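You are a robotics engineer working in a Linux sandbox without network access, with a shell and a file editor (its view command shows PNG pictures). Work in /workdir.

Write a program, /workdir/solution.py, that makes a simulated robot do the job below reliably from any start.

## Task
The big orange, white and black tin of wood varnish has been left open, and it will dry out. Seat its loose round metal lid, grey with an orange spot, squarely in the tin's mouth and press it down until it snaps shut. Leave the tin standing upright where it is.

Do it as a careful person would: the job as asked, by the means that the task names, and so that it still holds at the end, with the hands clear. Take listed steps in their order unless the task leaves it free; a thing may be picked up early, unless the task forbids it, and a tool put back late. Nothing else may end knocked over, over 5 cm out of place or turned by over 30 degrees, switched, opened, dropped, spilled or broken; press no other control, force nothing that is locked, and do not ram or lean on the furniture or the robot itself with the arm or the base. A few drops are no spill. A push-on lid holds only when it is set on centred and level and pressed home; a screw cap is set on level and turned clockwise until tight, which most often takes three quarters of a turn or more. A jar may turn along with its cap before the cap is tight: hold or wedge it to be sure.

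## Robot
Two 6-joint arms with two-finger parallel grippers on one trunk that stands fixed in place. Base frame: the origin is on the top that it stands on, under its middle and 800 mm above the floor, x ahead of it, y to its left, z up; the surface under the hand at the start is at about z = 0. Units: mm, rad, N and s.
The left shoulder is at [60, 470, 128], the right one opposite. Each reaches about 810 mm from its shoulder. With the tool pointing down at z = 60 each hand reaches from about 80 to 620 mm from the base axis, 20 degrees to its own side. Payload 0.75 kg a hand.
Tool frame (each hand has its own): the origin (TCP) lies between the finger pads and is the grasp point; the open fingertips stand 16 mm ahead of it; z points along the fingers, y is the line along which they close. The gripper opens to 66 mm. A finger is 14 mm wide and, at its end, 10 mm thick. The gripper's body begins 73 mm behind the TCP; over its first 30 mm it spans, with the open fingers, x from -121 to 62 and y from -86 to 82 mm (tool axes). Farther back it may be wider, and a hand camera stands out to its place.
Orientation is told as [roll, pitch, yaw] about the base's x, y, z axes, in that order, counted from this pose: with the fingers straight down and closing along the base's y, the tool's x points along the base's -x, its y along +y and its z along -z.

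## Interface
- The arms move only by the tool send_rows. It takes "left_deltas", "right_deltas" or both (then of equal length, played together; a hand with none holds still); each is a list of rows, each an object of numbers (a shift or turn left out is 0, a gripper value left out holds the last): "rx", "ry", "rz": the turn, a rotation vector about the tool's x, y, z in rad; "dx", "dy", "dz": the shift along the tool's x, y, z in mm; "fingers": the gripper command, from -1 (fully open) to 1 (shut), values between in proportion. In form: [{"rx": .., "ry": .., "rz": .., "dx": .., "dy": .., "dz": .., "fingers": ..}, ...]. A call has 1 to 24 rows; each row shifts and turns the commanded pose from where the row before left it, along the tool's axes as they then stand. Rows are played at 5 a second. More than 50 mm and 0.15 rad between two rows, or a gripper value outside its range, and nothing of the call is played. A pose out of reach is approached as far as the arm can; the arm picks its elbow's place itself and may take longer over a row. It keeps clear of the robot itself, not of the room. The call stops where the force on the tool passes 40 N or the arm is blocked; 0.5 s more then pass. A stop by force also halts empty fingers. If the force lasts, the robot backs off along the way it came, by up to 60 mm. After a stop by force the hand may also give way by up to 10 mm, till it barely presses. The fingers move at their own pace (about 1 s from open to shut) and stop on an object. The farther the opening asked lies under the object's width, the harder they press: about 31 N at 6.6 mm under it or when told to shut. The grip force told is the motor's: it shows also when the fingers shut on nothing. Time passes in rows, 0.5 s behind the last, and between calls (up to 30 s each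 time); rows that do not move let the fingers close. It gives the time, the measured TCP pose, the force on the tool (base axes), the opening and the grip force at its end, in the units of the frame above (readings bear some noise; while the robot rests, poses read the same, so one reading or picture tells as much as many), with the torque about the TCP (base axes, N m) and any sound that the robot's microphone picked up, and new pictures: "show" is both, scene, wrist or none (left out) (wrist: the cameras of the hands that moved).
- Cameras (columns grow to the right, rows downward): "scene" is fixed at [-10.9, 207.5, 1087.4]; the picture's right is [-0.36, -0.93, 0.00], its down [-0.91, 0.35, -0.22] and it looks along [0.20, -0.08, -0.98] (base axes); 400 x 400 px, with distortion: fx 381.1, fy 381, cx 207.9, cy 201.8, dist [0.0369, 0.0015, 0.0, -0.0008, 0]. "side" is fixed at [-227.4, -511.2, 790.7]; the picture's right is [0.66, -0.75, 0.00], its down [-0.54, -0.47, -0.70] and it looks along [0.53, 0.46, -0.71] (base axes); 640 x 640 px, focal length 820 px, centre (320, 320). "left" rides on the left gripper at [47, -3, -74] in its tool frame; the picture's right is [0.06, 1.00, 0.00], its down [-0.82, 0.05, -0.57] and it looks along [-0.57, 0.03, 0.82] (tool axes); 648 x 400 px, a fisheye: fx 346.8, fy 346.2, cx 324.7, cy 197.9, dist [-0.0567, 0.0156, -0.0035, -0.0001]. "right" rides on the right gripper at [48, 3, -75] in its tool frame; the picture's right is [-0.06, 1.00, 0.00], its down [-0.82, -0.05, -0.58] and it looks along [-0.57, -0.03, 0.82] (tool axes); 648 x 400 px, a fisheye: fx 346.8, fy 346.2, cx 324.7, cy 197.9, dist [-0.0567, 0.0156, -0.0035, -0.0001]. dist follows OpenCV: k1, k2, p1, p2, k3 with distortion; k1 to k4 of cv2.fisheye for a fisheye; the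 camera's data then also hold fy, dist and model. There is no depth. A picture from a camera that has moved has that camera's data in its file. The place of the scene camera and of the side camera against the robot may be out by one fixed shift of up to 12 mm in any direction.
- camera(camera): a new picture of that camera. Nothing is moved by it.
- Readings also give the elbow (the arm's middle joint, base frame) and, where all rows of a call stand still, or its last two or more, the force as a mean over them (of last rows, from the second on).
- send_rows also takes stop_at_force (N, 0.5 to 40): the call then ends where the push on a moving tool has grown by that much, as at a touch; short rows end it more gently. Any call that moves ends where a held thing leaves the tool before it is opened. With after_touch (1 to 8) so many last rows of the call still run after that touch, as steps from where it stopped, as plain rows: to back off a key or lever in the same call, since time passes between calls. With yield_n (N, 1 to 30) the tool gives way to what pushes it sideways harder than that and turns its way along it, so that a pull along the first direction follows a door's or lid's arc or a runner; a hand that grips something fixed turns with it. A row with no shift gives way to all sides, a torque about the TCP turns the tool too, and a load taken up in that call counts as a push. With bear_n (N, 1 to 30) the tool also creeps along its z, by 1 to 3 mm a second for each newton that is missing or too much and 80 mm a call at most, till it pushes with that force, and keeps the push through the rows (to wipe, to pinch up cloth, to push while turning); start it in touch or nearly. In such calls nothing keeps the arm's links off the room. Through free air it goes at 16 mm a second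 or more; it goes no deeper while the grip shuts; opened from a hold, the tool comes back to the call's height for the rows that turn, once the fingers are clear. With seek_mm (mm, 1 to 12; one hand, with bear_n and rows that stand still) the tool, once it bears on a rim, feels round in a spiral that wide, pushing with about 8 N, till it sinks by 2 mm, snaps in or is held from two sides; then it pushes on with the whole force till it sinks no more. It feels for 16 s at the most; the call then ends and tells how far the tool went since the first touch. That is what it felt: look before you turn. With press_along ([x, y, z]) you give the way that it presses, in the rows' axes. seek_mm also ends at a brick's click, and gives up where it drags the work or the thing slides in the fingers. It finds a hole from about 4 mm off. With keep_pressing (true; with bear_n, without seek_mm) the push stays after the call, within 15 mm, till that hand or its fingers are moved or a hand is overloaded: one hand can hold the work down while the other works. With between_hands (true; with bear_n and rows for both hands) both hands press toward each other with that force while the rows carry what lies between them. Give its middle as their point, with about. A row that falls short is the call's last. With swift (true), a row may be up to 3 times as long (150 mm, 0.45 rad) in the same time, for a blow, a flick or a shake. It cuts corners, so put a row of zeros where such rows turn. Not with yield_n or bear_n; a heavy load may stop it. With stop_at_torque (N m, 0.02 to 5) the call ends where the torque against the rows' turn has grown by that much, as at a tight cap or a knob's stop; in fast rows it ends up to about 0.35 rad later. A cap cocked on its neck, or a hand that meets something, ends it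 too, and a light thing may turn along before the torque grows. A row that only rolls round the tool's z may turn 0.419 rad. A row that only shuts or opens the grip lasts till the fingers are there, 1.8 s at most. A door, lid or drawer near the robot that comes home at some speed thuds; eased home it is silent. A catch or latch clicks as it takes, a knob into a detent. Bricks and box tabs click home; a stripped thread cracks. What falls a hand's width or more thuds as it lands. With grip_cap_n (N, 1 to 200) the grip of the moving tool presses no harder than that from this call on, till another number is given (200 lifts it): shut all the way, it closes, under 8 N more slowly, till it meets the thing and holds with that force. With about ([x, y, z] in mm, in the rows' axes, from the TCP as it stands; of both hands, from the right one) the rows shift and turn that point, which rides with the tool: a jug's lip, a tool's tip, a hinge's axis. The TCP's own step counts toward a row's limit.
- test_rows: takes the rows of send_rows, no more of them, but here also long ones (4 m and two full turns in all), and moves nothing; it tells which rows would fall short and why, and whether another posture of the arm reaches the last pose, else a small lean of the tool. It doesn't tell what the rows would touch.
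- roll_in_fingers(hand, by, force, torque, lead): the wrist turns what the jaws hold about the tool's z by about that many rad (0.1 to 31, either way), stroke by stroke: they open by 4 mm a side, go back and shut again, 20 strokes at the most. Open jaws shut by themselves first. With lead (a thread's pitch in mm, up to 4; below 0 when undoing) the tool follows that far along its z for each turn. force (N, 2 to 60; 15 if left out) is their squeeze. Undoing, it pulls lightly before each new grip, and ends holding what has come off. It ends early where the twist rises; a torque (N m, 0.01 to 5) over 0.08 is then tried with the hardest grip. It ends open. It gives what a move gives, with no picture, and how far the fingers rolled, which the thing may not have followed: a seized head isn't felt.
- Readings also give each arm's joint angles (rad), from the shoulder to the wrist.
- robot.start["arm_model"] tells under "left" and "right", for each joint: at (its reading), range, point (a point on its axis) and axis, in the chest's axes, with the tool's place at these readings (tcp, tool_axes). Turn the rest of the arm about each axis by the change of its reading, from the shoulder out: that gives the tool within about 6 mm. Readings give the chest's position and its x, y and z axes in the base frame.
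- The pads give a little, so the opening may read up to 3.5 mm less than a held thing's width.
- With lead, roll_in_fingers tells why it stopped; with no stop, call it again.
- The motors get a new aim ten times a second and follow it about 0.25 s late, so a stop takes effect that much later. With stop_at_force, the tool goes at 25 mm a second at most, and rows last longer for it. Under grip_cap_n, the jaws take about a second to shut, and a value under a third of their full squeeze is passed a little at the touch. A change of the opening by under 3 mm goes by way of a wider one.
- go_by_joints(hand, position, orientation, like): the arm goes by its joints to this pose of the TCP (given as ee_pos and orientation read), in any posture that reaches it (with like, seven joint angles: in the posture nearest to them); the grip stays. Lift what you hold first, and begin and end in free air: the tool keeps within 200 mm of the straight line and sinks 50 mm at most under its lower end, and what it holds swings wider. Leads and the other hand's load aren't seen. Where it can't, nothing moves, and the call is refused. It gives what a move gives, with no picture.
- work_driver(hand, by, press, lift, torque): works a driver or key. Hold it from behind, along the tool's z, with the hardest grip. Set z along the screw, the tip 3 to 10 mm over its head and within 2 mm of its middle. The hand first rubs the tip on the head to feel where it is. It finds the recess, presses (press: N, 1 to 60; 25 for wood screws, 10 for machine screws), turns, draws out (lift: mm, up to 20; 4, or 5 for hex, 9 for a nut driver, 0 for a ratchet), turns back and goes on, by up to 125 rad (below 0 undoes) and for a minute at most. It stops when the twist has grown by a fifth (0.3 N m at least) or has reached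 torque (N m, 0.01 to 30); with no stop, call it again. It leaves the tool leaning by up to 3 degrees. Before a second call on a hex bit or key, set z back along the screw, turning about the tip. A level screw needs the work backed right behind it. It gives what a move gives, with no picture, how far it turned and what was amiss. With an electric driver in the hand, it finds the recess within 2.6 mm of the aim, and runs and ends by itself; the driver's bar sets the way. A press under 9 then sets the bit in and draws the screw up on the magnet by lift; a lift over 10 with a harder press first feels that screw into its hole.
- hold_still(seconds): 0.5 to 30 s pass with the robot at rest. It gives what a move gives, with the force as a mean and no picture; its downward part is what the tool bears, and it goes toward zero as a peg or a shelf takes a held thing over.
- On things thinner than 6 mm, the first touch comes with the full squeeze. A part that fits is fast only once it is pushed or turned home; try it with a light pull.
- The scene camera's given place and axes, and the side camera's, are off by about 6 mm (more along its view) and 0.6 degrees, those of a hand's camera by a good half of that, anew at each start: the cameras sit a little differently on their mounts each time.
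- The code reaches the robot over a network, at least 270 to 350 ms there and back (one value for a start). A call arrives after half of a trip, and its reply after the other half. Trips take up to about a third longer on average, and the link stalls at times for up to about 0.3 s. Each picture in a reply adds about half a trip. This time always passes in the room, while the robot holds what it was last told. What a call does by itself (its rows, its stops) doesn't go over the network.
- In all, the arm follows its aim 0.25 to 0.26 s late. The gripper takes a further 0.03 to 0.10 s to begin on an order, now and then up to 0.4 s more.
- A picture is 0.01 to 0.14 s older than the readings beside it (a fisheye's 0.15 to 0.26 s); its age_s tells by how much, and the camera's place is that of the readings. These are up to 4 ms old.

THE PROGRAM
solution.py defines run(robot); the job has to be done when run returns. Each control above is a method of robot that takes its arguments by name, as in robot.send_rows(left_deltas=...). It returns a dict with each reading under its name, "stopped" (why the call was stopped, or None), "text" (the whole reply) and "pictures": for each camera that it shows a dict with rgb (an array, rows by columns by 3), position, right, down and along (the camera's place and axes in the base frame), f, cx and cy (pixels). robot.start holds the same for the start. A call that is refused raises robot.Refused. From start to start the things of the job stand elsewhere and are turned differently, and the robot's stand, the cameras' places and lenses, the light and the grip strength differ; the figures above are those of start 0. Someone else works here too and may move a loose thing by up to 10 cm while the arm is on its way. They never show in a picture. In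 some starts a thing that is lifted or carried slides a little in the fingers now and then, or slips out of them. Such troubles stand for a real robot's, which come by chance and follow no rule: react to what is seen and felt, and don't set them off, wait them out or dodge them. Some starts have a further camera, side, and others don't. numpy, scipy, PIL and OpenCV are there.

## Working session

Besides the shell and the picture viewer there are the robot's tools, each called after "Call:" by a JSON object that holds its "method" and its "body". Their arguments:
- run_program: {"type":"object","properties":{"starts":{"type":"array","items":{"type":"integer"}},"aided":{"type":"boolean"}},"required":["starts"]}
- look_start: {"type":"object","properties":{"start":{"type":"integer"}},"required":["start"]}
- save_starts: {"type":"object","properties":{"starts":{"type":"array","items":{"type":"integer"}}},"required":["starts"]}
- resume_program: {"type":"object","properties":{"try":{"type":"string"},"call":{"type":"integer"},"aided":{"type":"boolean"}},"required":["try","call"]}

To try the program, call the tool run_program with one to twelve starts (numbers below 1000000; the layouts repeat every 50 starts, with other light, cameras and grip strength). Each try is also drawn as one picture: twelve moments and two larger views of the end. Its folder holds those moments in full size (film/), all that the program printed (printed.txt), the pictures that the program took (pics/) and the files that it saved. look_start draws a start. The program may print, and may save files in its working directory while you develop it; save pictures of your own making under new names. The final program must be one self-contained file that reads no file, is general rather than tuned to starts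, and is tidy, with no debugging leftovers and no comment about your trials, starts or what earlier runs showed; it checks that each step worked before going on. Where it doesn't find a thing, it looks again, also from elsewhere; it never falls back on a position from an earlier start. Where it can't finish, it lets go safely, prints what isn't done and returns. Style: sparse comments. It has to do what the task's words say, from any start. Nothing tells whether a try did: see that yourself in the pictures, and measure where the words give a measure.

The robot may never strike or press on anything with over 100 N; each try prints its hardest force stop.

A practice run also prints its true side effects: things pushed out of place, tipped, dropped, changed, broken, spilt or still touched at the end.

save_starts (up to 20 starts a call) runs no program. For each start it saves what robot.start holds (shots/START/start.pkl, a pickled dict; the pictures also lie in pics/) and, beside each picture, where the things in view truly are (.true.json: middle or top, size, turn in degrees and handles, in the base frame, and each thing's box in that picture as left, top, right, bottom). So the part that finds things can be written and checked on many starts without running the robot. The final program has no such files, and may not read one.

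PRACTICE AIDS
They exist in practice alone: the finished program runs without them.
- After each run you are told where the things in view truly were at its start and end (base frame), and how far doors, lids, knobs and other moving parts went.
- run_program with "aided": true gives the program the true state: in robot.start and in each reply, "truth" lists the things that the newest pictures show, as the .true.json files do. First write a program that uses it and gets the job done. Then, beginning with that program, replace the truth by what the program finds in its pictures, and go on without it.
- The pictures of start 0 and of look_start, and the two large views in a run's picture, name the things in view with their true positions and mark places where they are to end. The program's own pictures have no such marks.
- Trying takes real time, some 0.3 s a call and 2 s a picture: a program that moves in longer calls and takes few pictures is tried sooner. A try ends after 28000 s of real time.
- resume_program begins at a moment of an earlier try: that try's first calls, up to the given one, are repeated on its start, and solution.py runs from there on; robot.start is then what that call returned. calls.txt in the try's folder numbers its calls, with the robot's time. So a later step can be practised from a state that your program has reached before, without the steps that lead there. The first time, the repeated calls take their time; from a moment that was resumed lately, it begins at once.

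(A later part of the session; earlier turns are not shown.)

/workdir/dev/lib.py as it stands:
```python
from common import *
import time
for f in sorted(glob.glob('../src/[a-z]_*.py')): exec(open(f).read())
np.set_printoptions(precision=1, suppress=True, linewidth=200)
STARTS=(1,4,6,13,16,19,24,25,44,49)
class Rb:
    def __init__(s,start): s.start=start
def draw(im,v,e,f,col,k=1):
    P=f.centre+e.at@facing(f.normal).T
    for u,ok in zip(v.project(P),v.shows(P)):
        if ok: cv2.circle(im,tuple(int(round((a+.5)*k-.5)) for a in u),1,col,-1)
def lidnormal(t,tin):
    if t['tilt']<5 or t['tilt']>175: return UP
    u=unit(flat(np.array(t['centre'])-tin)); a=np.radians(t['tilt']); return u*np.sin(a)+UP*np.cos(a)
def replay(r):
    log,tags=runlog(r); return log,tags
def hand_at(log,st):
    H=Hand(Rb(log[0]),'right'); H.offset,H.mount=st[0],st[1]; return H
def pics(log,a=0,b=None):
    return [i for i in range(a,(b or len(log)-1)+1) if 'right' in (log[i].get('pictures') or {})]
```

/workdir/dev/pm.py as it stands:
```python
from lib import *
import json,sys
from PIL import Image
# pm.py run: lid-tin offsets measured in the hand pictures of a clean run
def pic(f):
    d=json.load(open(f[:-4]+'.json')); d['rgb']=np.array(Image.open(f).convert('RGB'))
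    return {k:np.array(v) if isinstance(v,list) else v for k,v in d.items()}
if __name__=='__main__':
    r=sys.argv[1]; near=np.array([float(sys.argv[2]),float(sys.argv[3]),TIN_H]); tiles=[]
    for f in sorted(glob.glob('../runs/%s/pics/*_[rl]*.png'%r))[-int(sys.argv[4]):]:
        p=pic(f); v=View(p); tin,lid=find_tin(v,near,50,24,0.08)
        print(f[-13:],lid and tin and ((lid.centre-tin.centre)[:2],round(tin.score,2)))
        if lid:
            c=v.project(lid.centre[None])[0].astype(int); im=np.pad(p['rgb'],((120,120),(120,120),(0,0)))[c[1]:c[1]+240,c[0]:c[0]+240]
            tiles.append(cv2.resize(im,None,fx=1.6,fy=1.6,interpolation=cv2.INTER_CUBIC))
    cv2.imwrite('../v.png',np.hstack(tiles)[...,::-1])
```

Call:
{"method": "run_program", "body": {"starts": [33001,33105,33213,33314,33420,33525,33629,33743,33845,33910,34033,34119]}}

```text
start 33001: the program ran to its end; ended at 178 s after 60 calls; force stops 0; side effects: none; picture: runs/053_start33001/film.png
truly, at the start (base frame, mm): wood varnish tin middle [204.0, -254.0, 59.0], turned -124.0 degrees; plywood offcut middle [410.0, 495.0, 5.0], turned -145.0 degrees; model table middle [310.0, 325.0, 51.0], turned 172.0 degrees; plywood offcut middle [385.0, 550.0, 5.0], turned 160.0 degrees; paint mixing cup middle [260.0, 435.0, 23.0], turned -180.0 degrees; beeswax block middle [275.0, 540.0, 11.0], turned -85.0 degrees; battery charger middle [520.0, 550.0, 14.0], turned -90.0 degrees; model stool middle [480.0, 290.0, 38.0], turned -168.0 degrees; sanding block middle [425.0, 660.0, 15.0], turned -176.0 degrees; sponge middle [275.0, 655.0, 16.0]; battery charger cord middle [574.0, 642.0, 11.0]; lid middle [201.0, -180.0, 49.0], turned -180.0 degrees; charging lead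 middle [602.0, 310.0, 2.0]; blue art brush middle [430.0, 205.0, 5.0], turned -3.0 degrees; rinsing glass middle [265.0, 205.0, 46.0], turned 180.0 degrees; red art brush middle [425.0, 165.0, 5.0], turned 3.0 degrees
truly, at the end (base frame, mm): wood varnish tin middle [200.0, -247.0, 59.0], turned -125.0 degrees; model table middle [310.0, 325.0, 51.0], turned 172.0 degrees; lid middle [200.0, -247.0, 119.0], turned -81.0 degrees; paint mixing cup middle [260.0, 435.0, 23.0], turned -180.0 degrees; beeswax block middle [275.0, 540.0, 11.0], turned -85.0 degrees; plywood offcut middle [410.0, 495.0, 5.0], turned -145.0 degrees; plywood offcut middle [385.0, 550.0, 5.0], turned 160.0 degrees; small wooden chair middle [627.0, -531.0, 165.0], turned 174.0 degrees; model stool middle [480.0, 290.0, 38.0], turned -168.0 degrees; sponge middle [275.0, 655.0, 16.0]; rinsing glass middle [265.0, 205.0, 46.0], turned 180.0 degrees; battery charger middle [520.0, 550.0, 14.0], turned -90.0 degrees; sanding block middle [425.0, 660.0, 15.0], turned -176.0 degrees; turntable plate middle [624.0, -541.0, 72.0], turned to 0.0 degrees (shut 0.0, open 90.0); blue art brush middle [430.0, 205.0, 5.0], turned -3.0 degrees; red art brush middle [425.0, 165.0, 5.0], turned 3.0 degrees
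truly, parts that move: teach arm upper link turns from 0 (shut) to 60 (open) degrees: -0 at the start, -0 to -0 on the way, -0 at the end; teach arm fore link turns from 0 (shut) to 100 (open) degrees: 0 at the start, 0 to 0 on the way, 0 at the end; turntable plate turns from 0 (shut) to 90 (open) degrees: 0 at the start, 0 to 0 on the way, 0 at the end; teach arm hand turns from 0 (shut) to 110 (open) degrees: 0 at the start, 0 to 0 on the way, 0 at the end; teach arm swivel turns from 0 (shut) to -45 (open) degrees: -0 at the start, -0 to -0 on the way, -0 at the end
The lid is shut.

start 33105: the program ran to its end; ended at 270 s after 88 calls; force stops 0; side effects: none; picture: runs/053_start33105/film.png
truly, at the start (base frame, mm): wood varnish tin middle [181.0, 38.0, 59.0], turned -139.0 degrees; lid of the blue paint middle [350.0, 195.0, 45.0], turned 180.0 degrees; lid of the green paint middle [270.0, 195.0, 45.0], turned 180.0 degrees; pot of blue paint middle [350.0, 195.0, 24.0], turned 180.0 degrees; lid of the red paint middle [430.0, 195.0, 45.0], turned 180.0 degrees; pot of green paint middle [270.0, 195.0, 24.0], turned 180.0 degrees; lid middle [214.0, -25.0, 49.0], turned -159.0 degrees; pot of red paint middle [430.0, 195.0, 24.0], turned 180.0 degrees; red elbow wire middle [557.0, -2.0, 147.0]; rinsing glass middle [265.0, 305.0, 46.0], turned 180.0 degrees; teach arm upper link middle [563.0, 8.0, 127.0], turned to -0.0 degrees (shut 0.0, open 60.0); teach arm fore link middle [554.0, -18.0, 90.0], turned to 0.0 degrees (shut 0.0, open 100.0); red art brush middle [425.0, 265.0, 5.0], turned 3.0 degrees; stirring stick middle [480.0, 145.0, 2.0], turned -4.0 degrees; blue art brush middle [430.0, 305.0, 5.0], turned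 -3.0 degrees; teach arm hand middle [549.0, -1.0, 38.0], turned to 0.0 degrees (shut 0.0, open 110.0)
truly, at the end (base frame, mm): wood varnish tin middle [182.0, 40.0, 59.0], turned -140.0 degrees; model table middle [310.0, 425.0, 51.0], turned 172.0 degrees; paint mixing cup middle [260.0, 535.0, 23.0], turned 180.0 degrees; model stool middle [480.0, 390.0, 38.0], turned -168.0 degrees; rinsing glass middle [265.0, 305.0, 46.0], turned 180.0 degrees; beeswax block middle [275.0, 640.0, 11.0], turned -85.0 degrees; small wooden chair middle [627.0, -431.0, 165.0], turned 174.0 degrees; blue art brush middle [430.0, 305.0, 5.0], turned -3.0 degrees; plywood offcut middle [385.0, 650.0, 5.0], turned 160.0 degrees; lid of the blue paint middle [350.0, 195.0, 45.0], turned 180.0 degrees; lid of the green paint middle [270.0, 195.0, 45.0], turned 180.0 degrees; red art brush middle [425.0, 265.0, 5.0], turned 3.0 degrees; lid of the red paint middle [430.0, 195.0, 45.0], turned 180.0 degrees; pot of blue paint middle [350.0, 195.0, 24.0], turned 180.0 degrees; pot of green paint middle [270.0, 195.0, 24.0], turned 180.0 degrees; turntable plate middle [623.0, -441.0, 72.0], turned to 0.0 degrees (shut 0.0, open 90.0)
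truly, parts that move: teach arm upper link turns from 0 (shut) to 60 (open) degrees: -0 at the start, -0 to -0 on the way, -0 at the end; teach arm fore link turns from 0 (shut) to 100 (open) degrees: 0 at the start, 0 to 0 on the way, 0 at the end; teach arm hand turns from 0 (shut) to 110 (open) degrees: 0 at the start, 0 to 0 on the way, 0 at the end; teach arm swivel turns from 0 (shut) to -45 (open) degrees: -0 at the start, -0 to -0 on the way, -0 at the end; turntable plate turns from 0 (shut) to 90 (open) degrees: 0 at the start, 0 to 0 on the way, 0 at the end
The lid is shut.

start 33213: the program ran to its end; ended at 237 s after 81 calls; force stops 0; side effects: none; picture: runs/053_start33213/film.png
truly, at the start (base frame, mm): wood varnish tin middle [131.0, -101.0, 59.0], turned -42.0 degrees; plywood offcut middle [410.0, 495.0, 5.0], turned -145.0 degrees; model table middle [310.0, 325.0, 51.0], turned 172.0 degrees; plywood offcut middle [385.0, 550.0, 5.0], turned 160.0 degrees; paint mixing cup middle [260.0, 435.0, 23.0], turned 180.0 degrees; beeswax block middle [275.0, 540.0, 11.0], turned -85.0 degrees; battery charger middle [520.0, 550.0, 14.0], turned -90.0 degrees; model stool middle [480.0, 290.0, 38.0], turned -168.0 degrees; sanding block middle [425.0, 660.0, 15.0], turned -176.0 degrees; sponge middle [275.0, 655.0, 16.0]; battery charger cord middle [574.0, 642.0, 11.0]; battery charger plug middle [628.0, 665.0, 78.0], turned -90.0 degrees; charging lead middle [603.0, 310.0, 2.0]; blue art brush middle [430.0, 205.0, 5.0], turned -3.0 degrees; rinsing glass middle [265.0, 205.0, 46.0], turned 180.0 degrees; red art brush middle [425.0, 165.0, 5.0], turned 3.0 degrees
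truly, at the end (base frame, mm): wood varnish tin middle [132.0, -104.0, 59.0], turned -43.0 degrees; model table middle [310.0, 325.0, 51.0], turned 172.0 degrees; paint mixing cup middle [260.0, 435.0, 23.0], turned 180.0 degrees; beeswax block middle [275.0, 540.0, 11.0], turned -85.0 degrees; plywood offcut middle [410.0, 495.0, 5.0], turned -145.0 degrees; plywood offcut middle [385.0, 550.0, 5.0], turned 160.0 degrees; model stool middle [480.0, 290.0, 38.0], turned -168.0 degrees; sponge middle [275.0, 655.0, 16.0]; small wooden chair middle [627.0, -531.0, 165.0], turned 174.0 degrees; rinsing glass middle [265.0, 205.0, 46.0], turned 180.0 degrees; battery charger middle [520.0, 550.0, 14.0], turned -90.0 degrees; sanding block middle [425.0, 660.0, 15.0], turned -176.0 degrees; turntable plate middle [623.0, -541.0, 72.0], turned to 0.0 degrees (shut 0.0, open 90.0); blue art brush middle [430.0, 205.0, 5.0], turned -3.0 degrees; lid middle [132.0, -104.0, 119.0], turned 41.0 degrees; red art brush middle [425.0, 165.0, 5.0], turned 3.0 degrees
truly, parts that move: turntable plate turns from 0 (shut) to 90 (open) degrees: 0 at the start, 0 to 0 on the way, 0 at the end; teach arm fore link turns from 0 (shut) to 100 (open) degrees: 0 at the start, 0 to 0 on the way, 0 at the end; teach arm upper link turns from 0 (shut) to 60 (open) degrees: -0 at the start, -0 to -0 on the way, -0 at the end; teach arm hand turns from 0 (shut) to 110 (open) degrees: 0 at the start, 0 to 0 on the way, 0 at the end; teach arm swivel turns from 0 (shut) to -45 (open) degrees: -0 at the start, -0 to -0 on the way, -0 at the end
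The lid is shut.

start 33314: the program ran to its end; ended at 279 s after 87 calls; force stops 0; side effects: none; picture: runs/053_start33314/film.png
truly, at the start (base frame, mm): wood varnish tin middle [158.0, -190.0, 59.0], turned -92.0 degrees; model table middle [310.0, 375.0, 51.0], turned 172.0 degrees; model stool middle [480.0, 340.0, 38.0], turned -168.0 degrees; plywood offcut middle [410.0, 545.0, 5.0], turned -145.0 degrees; paint mixing cup middle [260.0, 485.0, 23.0], turned -180.0 degrees; plywood offcut middle [385.0, 600.0, 5.0], turned 160.0 degrees; small wooden chair middle [627.0, -481.0, 165.0], turned 174.0 degrees; beeswax block middle [275.0, 590.0, 11.0], turned -85.0 degrees; battery charger middle [520.0, 600.0, 14.0], turned -90.0 degrees; rinsing glass middle [265.0, 255.0, 46.0], turned 180.0 degrees; blue art brush middle [430.0, 255.0, 5.0], turned -3.0 degrees; sanding block middle [425.0, 710.0, 15.0], turned -176.0 degrees; charging lead middle [602.0, 360.0, 2.0]; turntable plate middle [624.0, -491.0, 72.0], turned to 0.0 degrees (shut 0.0, open 90.0); sponge middle [275.0, 705.0, 16.0]; red art brush middle [425.0, 215.0, 5.0], turned 3.0 degrees
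truly, at the end (base frame, mm): wood varnish tin middle [152.0, -192.0, 59.0], turned -90.0 degrees; model table middle [310.0, 375.0, 51.0], turned 172.0 degrees; paint mixing cup middle [260.0, 485.0, 23.0], turned -180.0 degrees; model stool middle [480.0, 340.0, 38.0], turned -168.0 degrees; beeswax block middle [275.0, 590.0, 11.0], turned -85.0 degrees; plywood offcut middle [410.0, 545.0, 5.0], turned -145.0 degrees; rinsing glass middle [265.0, 255.0, 46.0], turned 180.0 degrees; lid middle [152.0, -192.0, 119.0], turned 180.0 degrees; plywood offcut middle [385.0, 600.0, 5.0], turned 160.0 degrees; small wooden chair middle [627.0, -481.0, 165.0], turned 174.0 degrees; blue art brush middle [430.0, 255.0, 5.0], turned -3.0 degrees; sponge middle [275.0, 705.0, 16.0]; turntable plate middle [624.0, -491.0, 72.0], turned to 0.0 degrees (shut 0.0, open 90.0); battery charger middle [520.0, 600.0, 14.0], turned -90.0 degrees; lid of the green paint middle [270.0, 145.0, 45.0], turned 180.0 degrees; lid of the blue paint middle [350.0, 145.0, 45.0], turned 180.0 degrees
truly, parts that move: turntable plate turns from 0 (shut) to 90 (open) degrees: 0 at the start, 0 to 0 on the way, 0 at the end; teach arm fore link turns from 0 (shut) to 100 (open) degrees: 0 at the start, 0 to 0 on the way, 0 at the end; teach arm upper link turns from 0 (shut) to 60 (open) degrees: -0 at the start, -0 to -0 on the way, -0 at the end; teach arm hand turns from 0 (shut) to 110 (open) degrees: 0 at the start, 0 to 0 on the way, 0 at the end
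Setback: the close look doesn't show things where they were
The lid is shut.

start 33420: the program ran to its end; ended at 179 s after 59 calls; force stops 0; side effects: none; picture: runs/053_start33420/film.png
truly, at the start (base frame, mm): wood varnish tin middle [141.0, -183.0, 59.0], turned 177.0 degrees; model table middle [310.0, 375.0, 51.0], turned 172.0 degrees; model stool middle [480.0, 340.0, 38.0], turned -168.0 degrees; plywood offcut middle [410.0, 545.0, 5.0], turned -145.0 degrees; paint mixing cup middle [260.0, 485.0, 23.0], turned 180.0 degrees; plywood offcut middle [385.0, 600.0, 5.0], turned 160.0 degrees; beeswax block middle [275.0, 590.0, 11.0], turned -85.0 degrees; battery charger middle [520.0, 600.0, 14.0], turned -90.0 degrees; lid middle [188.0, -118.0, 45.0], turned 163.0 degrees; blue art brush middle [430.0, 255.0, 5.0], turned -3.0 degrees; rinsing glass middle [265.0, 255.0, 46.0], turned 180.0 degrees; sanding block middle [425.0, 710.0, 15.0], turned -176.0 degrees; charging lead middle [603.0, 360.0, 2.0]; sponge middle [275.0, 705.0, 16.0]; small wooden chair middle [627.0, -481.0, 165.0], turned 174.0 degrees; red art brush middle [425.0, 215.0, 5.0], turned 3.0 degrees
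truly, at the end (base frame, mm): wood varnish tin middle [135.0, -181.0, 59.0], turned 178.0 degrees; model table middle [310.0, 375.0, 51.0], turned 172.0 degrees; paint mixing cup middle [260.0, 485.0, 23.0], turned 180.0 degrees; model stool middle [480.0, 340.0, 38.0], turned -168.0 degrees; beeswax block middle [275.0, 590.0, 11.0], turned -85.0 degrees; plywood offcut middle [410.0, 545.0, 5.0], turned -145.0 degrees; rinsing glass middle [265.0, 255.0, 46.0], turned 180.0 degrees; plywood offcut middle [385.0, 600.0, 5.0], turned 160.0 degrees; small wooden chair middle [627.0, -481.0, 165.0], turned 174.0 degrees; lid middle [135.0, -181.0, 119.0], turned -151.0 degrees; blue art brush middle [430.0, 255.0, 5.0], turned -3.0 degrees; sponge middle [275.0, 705.0, 16.0]; turntable plate middle [623.0, -491.0, 72.0], turned to 0.0 degrees (shut 0.0, open 90.0); battery charger middle [520.0, 600.0, 14.0], turned -90.0 degrees; lid of the green paint middle [270.0, 145.0, 45.0], turned 180.0 degrees; lid of the blue paint middle [350.0, 145.0, 45.0], turned 180.0 degrees
truly, parts that move: turntable plate turns from 0 (shut) to 90 (open) degrees: 0 at the start, 0 to 0 on the way, 0 at the end; teach arm fore link turns from 0 (shut) to 100 (open) degrees: 0 at the start, 0 to 0 on the way, 0 at the end; teach arm upper link turns from 0 (shut) to 60 (open) degrees: -0 at the start, -0 to -0 on the way, -0 at the end; teach arm hand turns from 0 (shut) to 110 (open) degrees: 0 at the start, 0 to 0 on the way, 0 at the end
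The lid is shut.

start 33525: the program ran to its end; ended at 173 s after 59 calls; force stops 0; side effects: none; picture: runs/053_start33525/film.png
truly, at the start (base frame, mm): wood varnish tin middle [115.0, -180.0, 59.0], turned -104.0 degrees; plywood offcut middle [410.0, 445.0, 5.0], turned -145.0 degrees; plywood offcut middle [385.0, 500.0, 5.0], turned 160.0 degrees; beeswax block middle [275.0, 490.0, 11.0], turned -85.0 degrees; battery charger middle [520.0, 500.0, 14.0], turned -90.0 degrees; sanding block middle [425.0, 610.0, 15.0], turned -176.0 degrees; paint mixing cup middle [260.0, 385.0, 23.0], turned -180.0 degrees; model table middle [310.0, 275.0, 51.0], turned 172.0 degrees; sponge middle [275.0, 605.0, 16.0]; model stool middle [480.0, 240.0, 38.0], turned -168.0 degrees; battery charger cord middle [574.0, 592.0, 11.0]; battery charger plug middle [628.0, 615.0, 78.0], turned -90.0 degrees; lid middle [176.0, -167.0, 51.0], turned 127.0 degrees; charging lead middle [602.0, 260.0, 2.0]; blue art brush middle [430.0, 155.0, 5.0], turned -3.0 degrees; teach arm upper link middle [563.0, -142.0, 127.0], turned to -0.0 degrees (shut 0.0, open 60.0)
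truly, at the end (base frame, mm): wood varnish tin middle [122.0, -182.0, 59.0], turned -107.0 degrees; model table middle [310.0, 275.0, 51.0], turned 172.0 degrees; paint mixing cup middle [260.0, 385.0, 23.0], turned -180.0 degrees; beeswax block middle [275.0, 490.0, 11.0], turned -85.0 degrees; plywood offcut middle [385.0, 500.0, 5.0], turned 160.0 degrees; plywood offcut middle [410.0, 445.0, 5.0], turned -145.0 degrees; sponge middle [275.0, 605.0, 16.0]; sanding block middle [425.0, 610.0, 15.0], turned -176.0 degrees; small wooden chair middle [627.0, -581.0, 165.0], turned 174.0 degrees; battery charger middle [520.0, 500.0, 14.0], turned -90.0 degrees; model stool middle [480.0, 240.0, 38.0], turned -168.0 degrees; lid middle [122.0, -182.0, 119.0], turned -113.0 degrees; rinsing glass middle [265.0, 155.0, 46.0], turned 180.0 degrees; turntable plate middle [624.0, -591.0, 72.0], turned to 0.0 degrees (shut 0.0, open 90.0); battery charger plug middle [628.0, 615.0, 78.0], turned -90.0 degrees; teach arm fore link middle [554.0, -167.0, 90.0], turned to 0.0 degrees (shut 0.0, open 100.0)
truly, parts that move: teach arm upper link turns from 0 (shut) to 60 (open) degrees: -0 at the start, -0 to -0 on the way, -0 at the end; teach arm fore link turns from 0 (shut) to 100 (open) degrees: 0 at the start, 0 to 0 on the way, 0 at the end; teach arm hand turns from 0 (shut) to 110 (open) degrees: 0 at the start, 0 to 0 on the way, 0 at the end; turntable plate turns from 0 (shut) to 90 (open) degrees: 0 at the start, 0 to 0 on the way, 0 at the end
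The lid is shut.

start 33629: the program ran to its end; ended at 203 s after 70 calls; force stops 0; side effects: none; picture: runs/053_start33629/film.png
truly, at the start (base frame, mm): wood varnish tin middle [200.0, -12.0, 59.0], turned -23.0 degrees; lid of the blue paint middle [350.0, 145.0, 45.0], turned 180.0 degrees; lid of the green paint middle [270.0, 145.0, 45.0], turned 180.0 degrees; lid of the red paint middle [430.0, 145.0, 45.0], turned 180.0 degrees; pot of blue paint middle [350.0, 145.0, 24.0], turned 180.0 degrees; pot of green paint middle [270.0, 145.0, 24.0], turned 180.0 degrees; pot of red paint middle [430.0, 145.0, 24.0], turned 180.0 degrees; red elbow wire middle [557.0, -52.0, 147.0]; stirring stick middle [480.0, 95.0, 2.0], turned -4.0 degrees; teach arm upper link middle [563.0, -42.0, 127.0], turned to -0.0 degrees (shut 0.0, open 60.0); lid middle [207.0, -86.0, 48.0], turned -175.0 degrees; red art brush middle [425.0, 215.0, 5.0], turned 3.0 degrees; rinsing glass middle [265.0, 255.0, 46.0], turned 180.0 degrees; teach arm fore link middle [554.0, -68.0, 90.0], turned to 0.0 degrees (shut 0.0, open 100.0); teach arm swivel middle [587.0, -17.0, 85.0], turned to -0.0 degrees (shut 0.0, open -45.0); blue art brush middle [430.0, 255.0, 5.0], turned -3.0 degrees
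truly, at the end (base frame, mm): wood varnish tin middle [197.0, -5.0, 59.0], turned -24.0 degrees; model table middle [310.0, 375.0, 51.0], turned 172.0 degrees; paint mixing cup middle [260.0, 485.0, 23.0], turned 180.0 degrees; beeswax block middle [275.0, 590.0, 11.0], turned -85.0 degrees; model stool middle [480.0, 340.0, 38.0], turned -168.0 degrees; plywood offcut middle [410.0, 545.0, 5.0], turned -145.0 degrees; rinsing glass middle [265.0, 255.0, 46.0], turned 180.0 degrees; plywood offcut middle [385.0, 600.0, 5.0], turned 160.0 degrees; small wooden chair middle [627.0, -481.0, 165.0], turned 174.0 degrees; sponge middle [275.0, 705.0, 16.0]; blue art brush middle [430.0, 255.0, 5.0], turned -3.0 degrees; turntable plate middle [623.0, -491.0, 72.0], turned to 0.0 degrees (shut 0.0, open 90.0); battery charger middle [520.0, 600.0, 14.0], turned -90.0 degrees; sanding block middle [425.0, 710.0, 15.0], turned -176.0 degrees; lid of the green paint middle [270.0, 145.0, 45.0], turned 180.0 degrees; lid of the blue paint middle [350.0, 145.0, 45.0], turned 180.0 degrees
truly, parts that move: teach arm upper link turns from 0 (shut) to 60 (open) degrees: -0 at the start, -0 to -0 on the way, -0 at the end; teach arm fore link turns from 0 (shut) to 100 (open) degrees: 0 at the start, 0 to 0 on the way, 0 at the end; teach arm swivel turns from 0 (shut) to -45 (open) degrees: -0 at the start, -0 to -0 on the way, -0 at the end; teach arm hand turns from 0 (shut) to 110 (open) degrees: 0 at the start, 0 to 0 on the way, 0 at the end; turntable plate turns from 0 (shut) to 90 (open) degrees: 0 at the start, 0 to 0 on the way, 0 at the end
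The lid is shut.

start 33743: the program ran to its end; ended at 190 s after 64 calls; force stops 0; side effects: none; picture: runs/053_start33743/film.png
truly, at the start (base frame, mm): wood varnish tin middle [153.0, -29.0, 59.0], turned -147.0 degrees; lid middle [202.0, -65.0, 51.0], turned -139.0 degrees; lid of the green paint middle [270.0, 145.0, 45.0], turned 180.0 degrees; lid of the blue paint middle [350.0, 145.0, 45.0], turned 180.0 degrees; pot of green paint middle [270.0, 145.0, 24.0], turned 180.0 degrees; pot of blue paint middle [350.0, 145.0, 24.0], turned 180.0 degrees; lid of the red paint middle [430.0, 145.0, 45.0], turned 180.0 degrees; pot of red paint middle [430.0, 145.0, 24.0], turned 180.0 degrees; teach arm upper link middle [563.0, -42.0, 127.0], turned to -0.0 degrees (shut 0.0, open 60.0); teach arm fore link middle [554.0, -67.0, 90.0], turned to 0.0 degrees (shut 0.0, open 100.0); stirring stick middle [480.0, 95.0, 2.0], turned -4.0 degrees; teach arm hand middle [549.0, -51.0, 38.0], turned to 0.0 degrees (shut 0.0, open 110.0); rinsing glass middle [265.0, 255.0, 46.0], turned 180.0 degrees; teach arm swivel middle [587.0, -17.0, 85.0], turned to -0.0 degrees (shut 0.0, open -45.0); red art brush middle [425.0, 215.0, 5.0], turned 3.0 degrees; yellow signal wire middle [619.0, -58.0, 68.0]
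truly, at the end (base frame, mm): wood varnish tin middle [153.0, -23.0, 59.0], turned -146.0 degrees; model table middle [310.0, 375.0, 51.0], turned 172.0 degrees; paint mixing cup middle [260.0, 485.0, 23.0], turned -180.0 degrees; model stool middle [480.0, 340.0, 38.0], turned -168.0 degrees; rinsing glass middle [265.0, 255.0, 46.0], turned 180.0 degrees; plywood offcut middle [385.0, 600.0, 5.0], turned 160.0 degrees; small wooden chair middle [627.0, -481.0, 165.0], turned 174.0 degrees; blue art brush middle [430.0, 255.0, 5.0], turned -3.0 degrees; battery charger middle [520.0, 600.0, 14.0], turned -90.0 degrees; turntable plate middle [624.0, -491.0, 72.0], turned to 0.0 degrees (shut 0.0, open 90.0); lid of the green paint middle [270.0, 145.0, 45.0], turned 180.0 degrees; sanding block middle [425.0, 710.0, 15.0], turned -176.0 degrees; lid of the blue paint middle [350.0, 145.0, 45.0], turned 180.0 degrees; red art brush middle [425.0, 215.0, 5.0], turned 3.0 degrees; lid of the red paint middle [430.0, 145.0, 45.0], turned 180.0 degrees; pot of green paint middle [270.0, 145.0, 24.0], turned 180.0 degrees
truly, parts that move: teach arm upper link turns from 0 (shut) to 60 (open) degrees: -0 at the start, -0 to -0 on the way, -0 at the end; teach arm fore link turns from 0 (shut) to 100 (open) degrees: 0 at the start, 0 to 0 on the way, 0 at the end; teach arm hand turns from 0 (shut) to 110 (open) degrees: 0 at the start, 0 to 0 on the way, 0 at the end; teach arm swivel turns from 0 (shut) to -45 (open) degrees: -0 at the start, -0 to -0 on the way, -0 at the end; turntable plate turns from 0 (shut) to 90 (open) degrees: 0 at the start, 0 to 0 on the way, 0 at the end
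The lid is shut.

start 33845: the program ran to its end; ended at 199 s after 70 calls; force stops 0; side effects: none; picture: runs/053_start33845/film.png
truly, at the start (base frame, mm): wood varnish tin middle [117.0, -78.0, 59.0], turned 98.0 degrees; model table middle [310.0, 375.0, 51.0], turned 172.0 degrees; model stool middle [480.0, 340.0, 38.0], turned -168.0 degrees; plywood offcut middle [410.0, 545.0, 5.0], turned -145.0 degrees; paint mixing cup middle [260.0, 485.0, 23.0], turned 180.0 degrees; plywood offcut middle [385.0, 600.0, 5.0], turned 160.0 degrees; small wooden chair middle [627.0, -481.0, 165.0], turned 174.0 degrees; beeswax block middle [275.0, 590.0, 11.0], turned -85.0 degrees; battery charger middle [520.0, 600.0, 14.0], turned -90.0 degrees; turntable plate middle [623.0, -491.0, 72.0], turned to 0.0 degrees (shut 0.0, open 90.0); blue art brush middle [430.0, 255.0, 5.0], turned -3.0 degrees; rinsing glass middle [265.0, 255.0, 46.0], turned 180.0 degrees; sanding block middle [425.0, 710.0, 15.0], turned -176.0 degrees; charging lead middle [603.0, 360.0, 2.0]; sponge middle [275.0, 705.0, 16.0]; red art brush middle [425.0, 215.0, 5.0], turned 3.0 degrees
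truly, at the end (base frame, mm): wood varnish tin middle [124.0, -77.0, 59.0], turned 98.0 degrees; model table middle [310.0, 375.0, 51.0], turned 172.0 degrees; paint mixing cup middle [260.0, 485.0, 23.0], turned 180.0 degrees; model stool middle [480.0, 340.0, 38.0], turned -168.0 degrees; beeswax block middle [275.0, 590.0, 11.0], turned -85.0 degrees; plywood offcut middle [410.0, 545.0, 5.0], turned -145.0 degrees; rinsing glass middle [265.0, 255.0, 46.0], turned 180.0 degrees; plywood offcut middle [385.0, 600.0, 5.0], turned 160.0 degrees; small wooden chair middle [627.0, -481.0, 165.0], turned 174.0 degrees; blue art brush middle [430.0, 255.0, 5.0], turned -3.0 degrees; sponge middle [275.0, 705.0, 16.0]; turntable plate middle [623.0, -491.0, 72.0], turned to 0.0 degrees (shut 0.0, open 90.0); battery charger middle [520.0, 600.0, 14.0], turned -90.0 degrees; lid of the green paint middle [270.0, 145.0, 45.0], turned 180.0 degrees; lid of the blue paint middle [350.0, 145.0, 45.0], turned 180.0 degrees; red art brush middle [425.0, 215.0, 5.0], turned 3.0 degrees
truly, parts that move: turntable plate turns from 0 (shut) to 90 (open) degrees: 0 at the start, 0 to 0 on the way, 0 at the end; teach arm fore link turns from 0 (shut) to 100 (open) degrees: 0 at the start, 0 to 0 on the way, 0 at the end; teach arm upper link turns from 0 (shut) to 60 (open) degrees: -0 at the start, -0 to -0 on the way, -0 at the end; teach arm hand turns from 0 (shut) to 110 (open) degrees: 0 at the start, 0 to 0 on the way, 0 at the end
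The lid is shut.

start 33910: the program ran to its end; ended at 231 s after 89 calls; force stops 0; side effects: none; picture: runs/053_start33910/film.png
truly, at the start (base frame, mm): wood varnish tin middle [133.0, -34.0, 59.0], turned -5.0 degrees; plywood offcut middle [410.0, 495.0, 5.0], turned -145.0 degrees; model table middle [310.0, 325.0, 51.0], turned 172.0 degrees; plywood offcut middle [385.0, 550.0, 5.0], turned 160.0 degrees; paint mixing cup middle [260.0, 435.0, 23.0], turned -180.0 degrees; beeswax block middle [275.0, 540.0, 11.0], turned -85.0 degrees; battery charger middle [520.0, 550.0, 14.0], turned -90.0 degrees; model stool middle [480.0, 290.0, 38.0], turned -168.0 degrees; sanding block middle [425.0, 660.0, 15.0], turned -176.0 degrees; sponge middle [275.0, 655.0, 16.0]; battery charger cord middle [574.0, 642.0, 11.0]; battery charger plug middle [628.0, 665.0, 78.0], turned -90.0 degrees; charging lead middle [602.0, 310.0, 2.0]; blue art brush middle [430.0, 205.0, 5.0], turned -3.0 degrees; rinsing glass middle [265.0, 205.0, 46.0], turned 180.0 degrees; red art brush middle [425.0, 165.0, 5.0], turned 3.0 degrees
truly, at the end (base frame, mm): wood varnish tin middle [133.0, -36.0, 59.0], turned -3.0 degrees; model table middle [310.0, 325.0, 51.0], turned 172.0 degrees; paint mixing cup middle [260.0, 435.0, 23.0], turned -180.0 degrees; beeswax block middle [275.0, 540.0, 11.0], turned -85.0 degrees; plywood offcut middle [410.0, 495.0, 5.0], turned -145.0 degrees; plywood offcut middle [385.0, 550.0, 5.0], turned 160.0 degrees; model stool middle [480.0, 290.0, 38.0], turned -168.0 degrees; small wooden chair middle [627.0, -531.0, 165.0], turned 174.0 degrees; sponge middle [275.0, 655.0, 16.0]; rinsing glass middle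 [265.0, 205.0, 46.0], turned 180.0 degrees; battery charger middle [520.0, 550.0, 14.0], turned -90.0 degrees; sanding block middle [425.0, 660.0, 15.0], turned -176.0 degrees; turntable plate middle [624.0, -541.0, 72.0], turned to 0.0 degrees (shut 0.0, open 90.0); blue art brush middle [430.0, 205.0, 5.0], turned -3.0 degrees; red art brush middle [425.0, 165.0, 5.0], turned 3.0 degrees; battery charger plug middle [628.0, 665.0, 78.0], turned -90.0 degrees
truly, parts that move: teach arm upper link turns from 0 (shut) to 60 (open) degrees: -0 at the start, -0 to -0 on the way, -0 at the end; teach arm fore link turns from 0 (shut) to 100 (open) degrees: 0 at the start, 0 to 0 on the way, 0 at the end; turntable plate turns from 0 (shut) to 90 (open) degrees: 0 at the start, 0 to 0 on the way, 0 at the end; teach arm hand turns from 0 (shut) to 110 (open) degrees: 0 at the start, 0 to 0 on the way, 0 at the end
The lid is shut.

start 34033: the program ran to its end; ended at 296 s after 102 calls; force stops 0; side effects: none; picture: runs/053_start34033/film.png
truly, at the start (base frame, mm): wood varnish tin middle [164.0, 40.0, 59.0], turned -1.0 degrees; lid of the blue paint middle [350.0, 145.0, 45.0], turned 180.0 degrees; lid of the green paint middle [270.0, 145.0, 45.0], turned 180.0 degrees; lid of the red paint middle [430.0, 145.0, 45.0], turned 180.0 degrees; pot of blue paint middle [350.0, 145.0, 24.0], turned 180.0 degrees; pot of green paint middle [270.0, 145.0, 24.0], turned 180.0 degrees; pot of red paint middle [430.0, 145.0, 24.0], turned 180.0 degrees; rinsing glass middle [265.0, 255.0, 46.0], turned 180.0 degrees; teach arm upper link middle [563.0, -42.0, 127.0], turned to -0.0 degrees (shut 0.0, open 60.0); lid middle [200.0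, -105.0, 2.0], turned 180.0 degrees; teach arm fore link middle [554.0, -68.0, 90.0], turned to 0.0 degrees (shut 0.0, open 100.0); red art brush middle [425.0, 215.0, 5.0], turned 3.0 degrees; stirring stick middle [480.0, 95.0, 2.0], turned -4.0 degrees; blue art brush middle [430.0, 255.0, 5.0], turned -3.0 degrees; model table middle [310.0, 375.0, 51.0], turned 172.0 degrees; teach arm hand middle [549.0, -51.0, 38.0], turned to 0.0 degrees (shut 0.0, open 110.0)
truly, at the end (base frame, mm): wood varnish tin middle [159.0, 38.0, 59.0], turned -3.0 degrees; model table middle [310.0, 375.0, 51.0], turned 172.0 degrees; model stool middle [480.0, 340.0, 38.0], turned -168.0 degrees; plywood offcut middle [410.0, 545.0, 5.0], turned -145.0 degrees; rinsing glass middle [265.0, 255.0, 46.0], turned 180.0 degrees; plywood offcut middle [385.0, 600.0, 5.0], turned 160.0 degrees; small wooden chair middle [627.0, -481.0, 165.0], turned 174.0 degrees; blue art brush middle [430.0, 255.0, 5.0], turned -3.0 degrees; battery charger middle [520.0, 600.0, 14.0], turned -90.0 degrees; lid of the green paint middle [270.0, 145.0, 45.0], turned 180.0 degrees; turntable plate middle [623.0, -491.0, 72.0], turned to 0.0 degrees (shut 0.0, open 90.0); lid of the blue paint middle [350.0, 145.0, 45.0], turned 180.0 degrees; red art brush middle [425.0, 215.0, 5.0], turned 3.0 degrees; sanding block middle [425.0, 710.0, 15.0], turned -176.0 degrees; pot of green paint middle [270.0, 145.0, 24.0], turned 180.0 degrees; lid of the red paint middle [430.0, 145.0, 45.0], turned 180.0 degrees
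truly, parts that move: teach arm upper link turns from 0 (shut) to 60 (open) degrees: -0 at the start, -0 to -0 on the way, -0 at the end; teach arm fore link turns from 0 (shut) to 100 (open) degrees: 0 at the start, 0 to 0 on the way, 0 at the end; teach arm hand turns from 0 (shut) to 110 (open) degrees: 0 at the start, 0 to 0 on the way, 0 at the end; teach arm swivel turns from 0 (shut) to -45 (open) degrees: -0 at the start, -0 to -0 on the way, -0 at the end; turntable plate turns from 0 (shut) to 90 (open) degrees: 0 at the start, 0 to 0 on the way, 0 at the end
The lid is shut.

start 34119: the program ran to its end; ended at 202 s after 80 calls; force stops 0; side effects: none; picture: runs/053_start34119/film.png
truly, at the start (base frame, mm): wood varnish tin middle [60.0, -211.0, 59.0], turned -141.0 degrees; plywood offcut middle [410.0, 445.0, 5.0], turned -145.0 degrees; plywood offcut middle [385.0, 500.0, 5.0], turned 160.0 degrees; beeswax block middle [275.0, 490.0, 11.0], turned -85.0 degrees; battery charger middle [520.0, 500.0, 14.0], turned -90.0 degrees; sanding block middle [425.0, 610.0, 15.0], turned -176.0 degrees; paint mixing cup middle [260.0, 385.0, 23.0], turned 180.0 degrees; model table middle [310.0, 275.0, 51.0], turned 172.0 degrees; sponge middle [275.0, 605.0, 16.0]; model stool middle [480.0, 240.0, 38.0], turned -168.0 degrees; battery charger cord middle [574.0, 592.0, 11.0]; battery charger plug middle [628.0, 615.0, 78.0], turned -90.0 degrees; charging lead middle [603.0, 260.0, 2.0]; small wooden chair middle [627.0, -581.0, 165.0], turned 174.0 degrees; blue art brush middle [430.0, 155.0, 5.0], turned -3.0 degrees; rinsing glass middle [265.0, 155.0, 46.0], turned 180.0 degrees
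truly, at the end (base frame, mm): wood varnish tin middle [64.0, -211.0, 59.0], turned -139.0 degrees; model table middle [310.0, 275.0, 51.0], turned 172.0 degrees; paint mixing cup middle [260.0, 385.0, 23.0], turned 180.0 degrees; beeswax block middle [275.0, 490.0, 11.0], turned -85.0 degrees; plywood offcut middle [385.0, 500.0, 5.0], turned 160.0 degrees; plywood offcut middle [410.0, 445.0, 5.0], turned -145.0 degrees; sponge middle [275.0, 605.0, 16.0]; sanding block middle [425.0, 610.0, 15.0], turned -176.0 degrees; small wooden chair middle [627.0, -581.0, 165.0], turned 174.0 degrees; battery charger middle [520.0, 500.0, 14.0], turned -90.0 degrees; model stool middle [480.0, 240.0, 38.0], turned -168.0 degrees; lid middle [64.0, -211.0, 119.0], turned 168.0 degrees; rinsing glass middle [265.0, 155.0, 46.0], turned 180.0 degrees; turntable plate middle [623.0, -591.0, 72.0], turned to 0.0 degrees (shut 0.0, open 90.0); teach arm fore link middle [554.0, -168.0, 90.0], turned to 0.0 degrees (shut 0.0, open 100.0); battery charger plug middle [628.0, 615.0, 78.0], turned -90.0 degrees
truly, parts that move: teach arm fore link turns from 0 (shut) to 100 (open) degrees: 0 at the start, 0 to 0 on the way, 0 at the end; teach arm upper link turns from 0 (shut) to 60 (open) degrees: -0 at the start, -0 to -0 on the way, -0 at the end; turntable plate turns from 0 (shut) to 90 (open) degrees: 0 at the start, 0 to 0 on the way, 0 at the end; teach arm hand turns from 0 (shut) to 110 (open) degrees: 0 at the start, 0 to 0 on the way, 0 at the end
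The lid is shut.
```

```bash
cd /workdir; ls runs/053_start33105 runs/053_start33105/film | head -40; tail -12 runs/053_start33105/calls.txt | cut -c1-220; grep -c -i snap runs/053_*/calls.txt
```

```text
runs/053_start33105:
calls.txt
film
film.png
pics
printed.txt
solution.py

runs/053_start33105/film:
00_0s.png
01_16s.png
02_39s.png
03_61s.png
04_85s.png
05_105s.png
06_119s.png
07_143s.png
08_164s.png
09_196s.png
10_234s.png
11_270s.png
77 242.1 s send_rows
78 243.2 s send_rows
79 245.4 s send_rows
80 249.0 s send_rows
81 251.2 s send_rows
82 253.1 s send_rows
83 255.9 s send_rows
84 257.4 s send_rows
85 259.3 s send_rows
86 260.8 s send_rows
87 263.3 s send_rows
88 270.1 s send_rows
runs/053_start33001/calls.txt:0
runs/053_start33105/calls.txt:0
runs/053_start33213/calls.txt:0
runs/053_start33314/calls.txt:0
runs/053_start33420/calls.txt:0
runs/053_start33525/calls.txt:0
runs/053_start33629/calls.txt:0
runs/053_start33743/calls.txt:0
runs/053_start33845/calls.txt:0
runs/053_start33910/calls.txt:0
runs/053_start34033/calls.txt:0
runs/053_start34119/calls.txt:0
```

```bash
cd /workdir/dev; i=0; while read r x y; do echo $r; rm -f ../v.png; python3 pm.py 053_start$r $x $y 1; cp ../v.png /tmp/t_$i.png; i=$((i+1)); done <<'E'
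33105 182 40
33629 197 -5
33743 153 -23
33845 124 -77
33910 133 -36
34033 159 38
E
python3 - <<'E'
import cv2,numpy as np
t=[cv2.imread(f'/tmp/t_{i}.png') for i in range(6)]
cv2.imwrite('/workdir/v.png',np.vstack([np.hstack(t[:3]),np.hstack(t[3:])]))
E
```

```text
33105
/111_left.png (array([-0.8,  0.6]), np.float64(0.93))
33629
089_right.png (array([-0.7,  0.4]), np.float64(0.9))
33743
080_right.png (array([-0.2,  0.6]), np.float64(0.92))
33845
089_right.png (array([-1.1,  0.5]), np.float64(0.89))
33910
111_right.png (array([-0.7,  0.3]), np.float64(0.91))
34033
/125_left.png (array([-0.3,  0.5]), np.float64(0.94))
```

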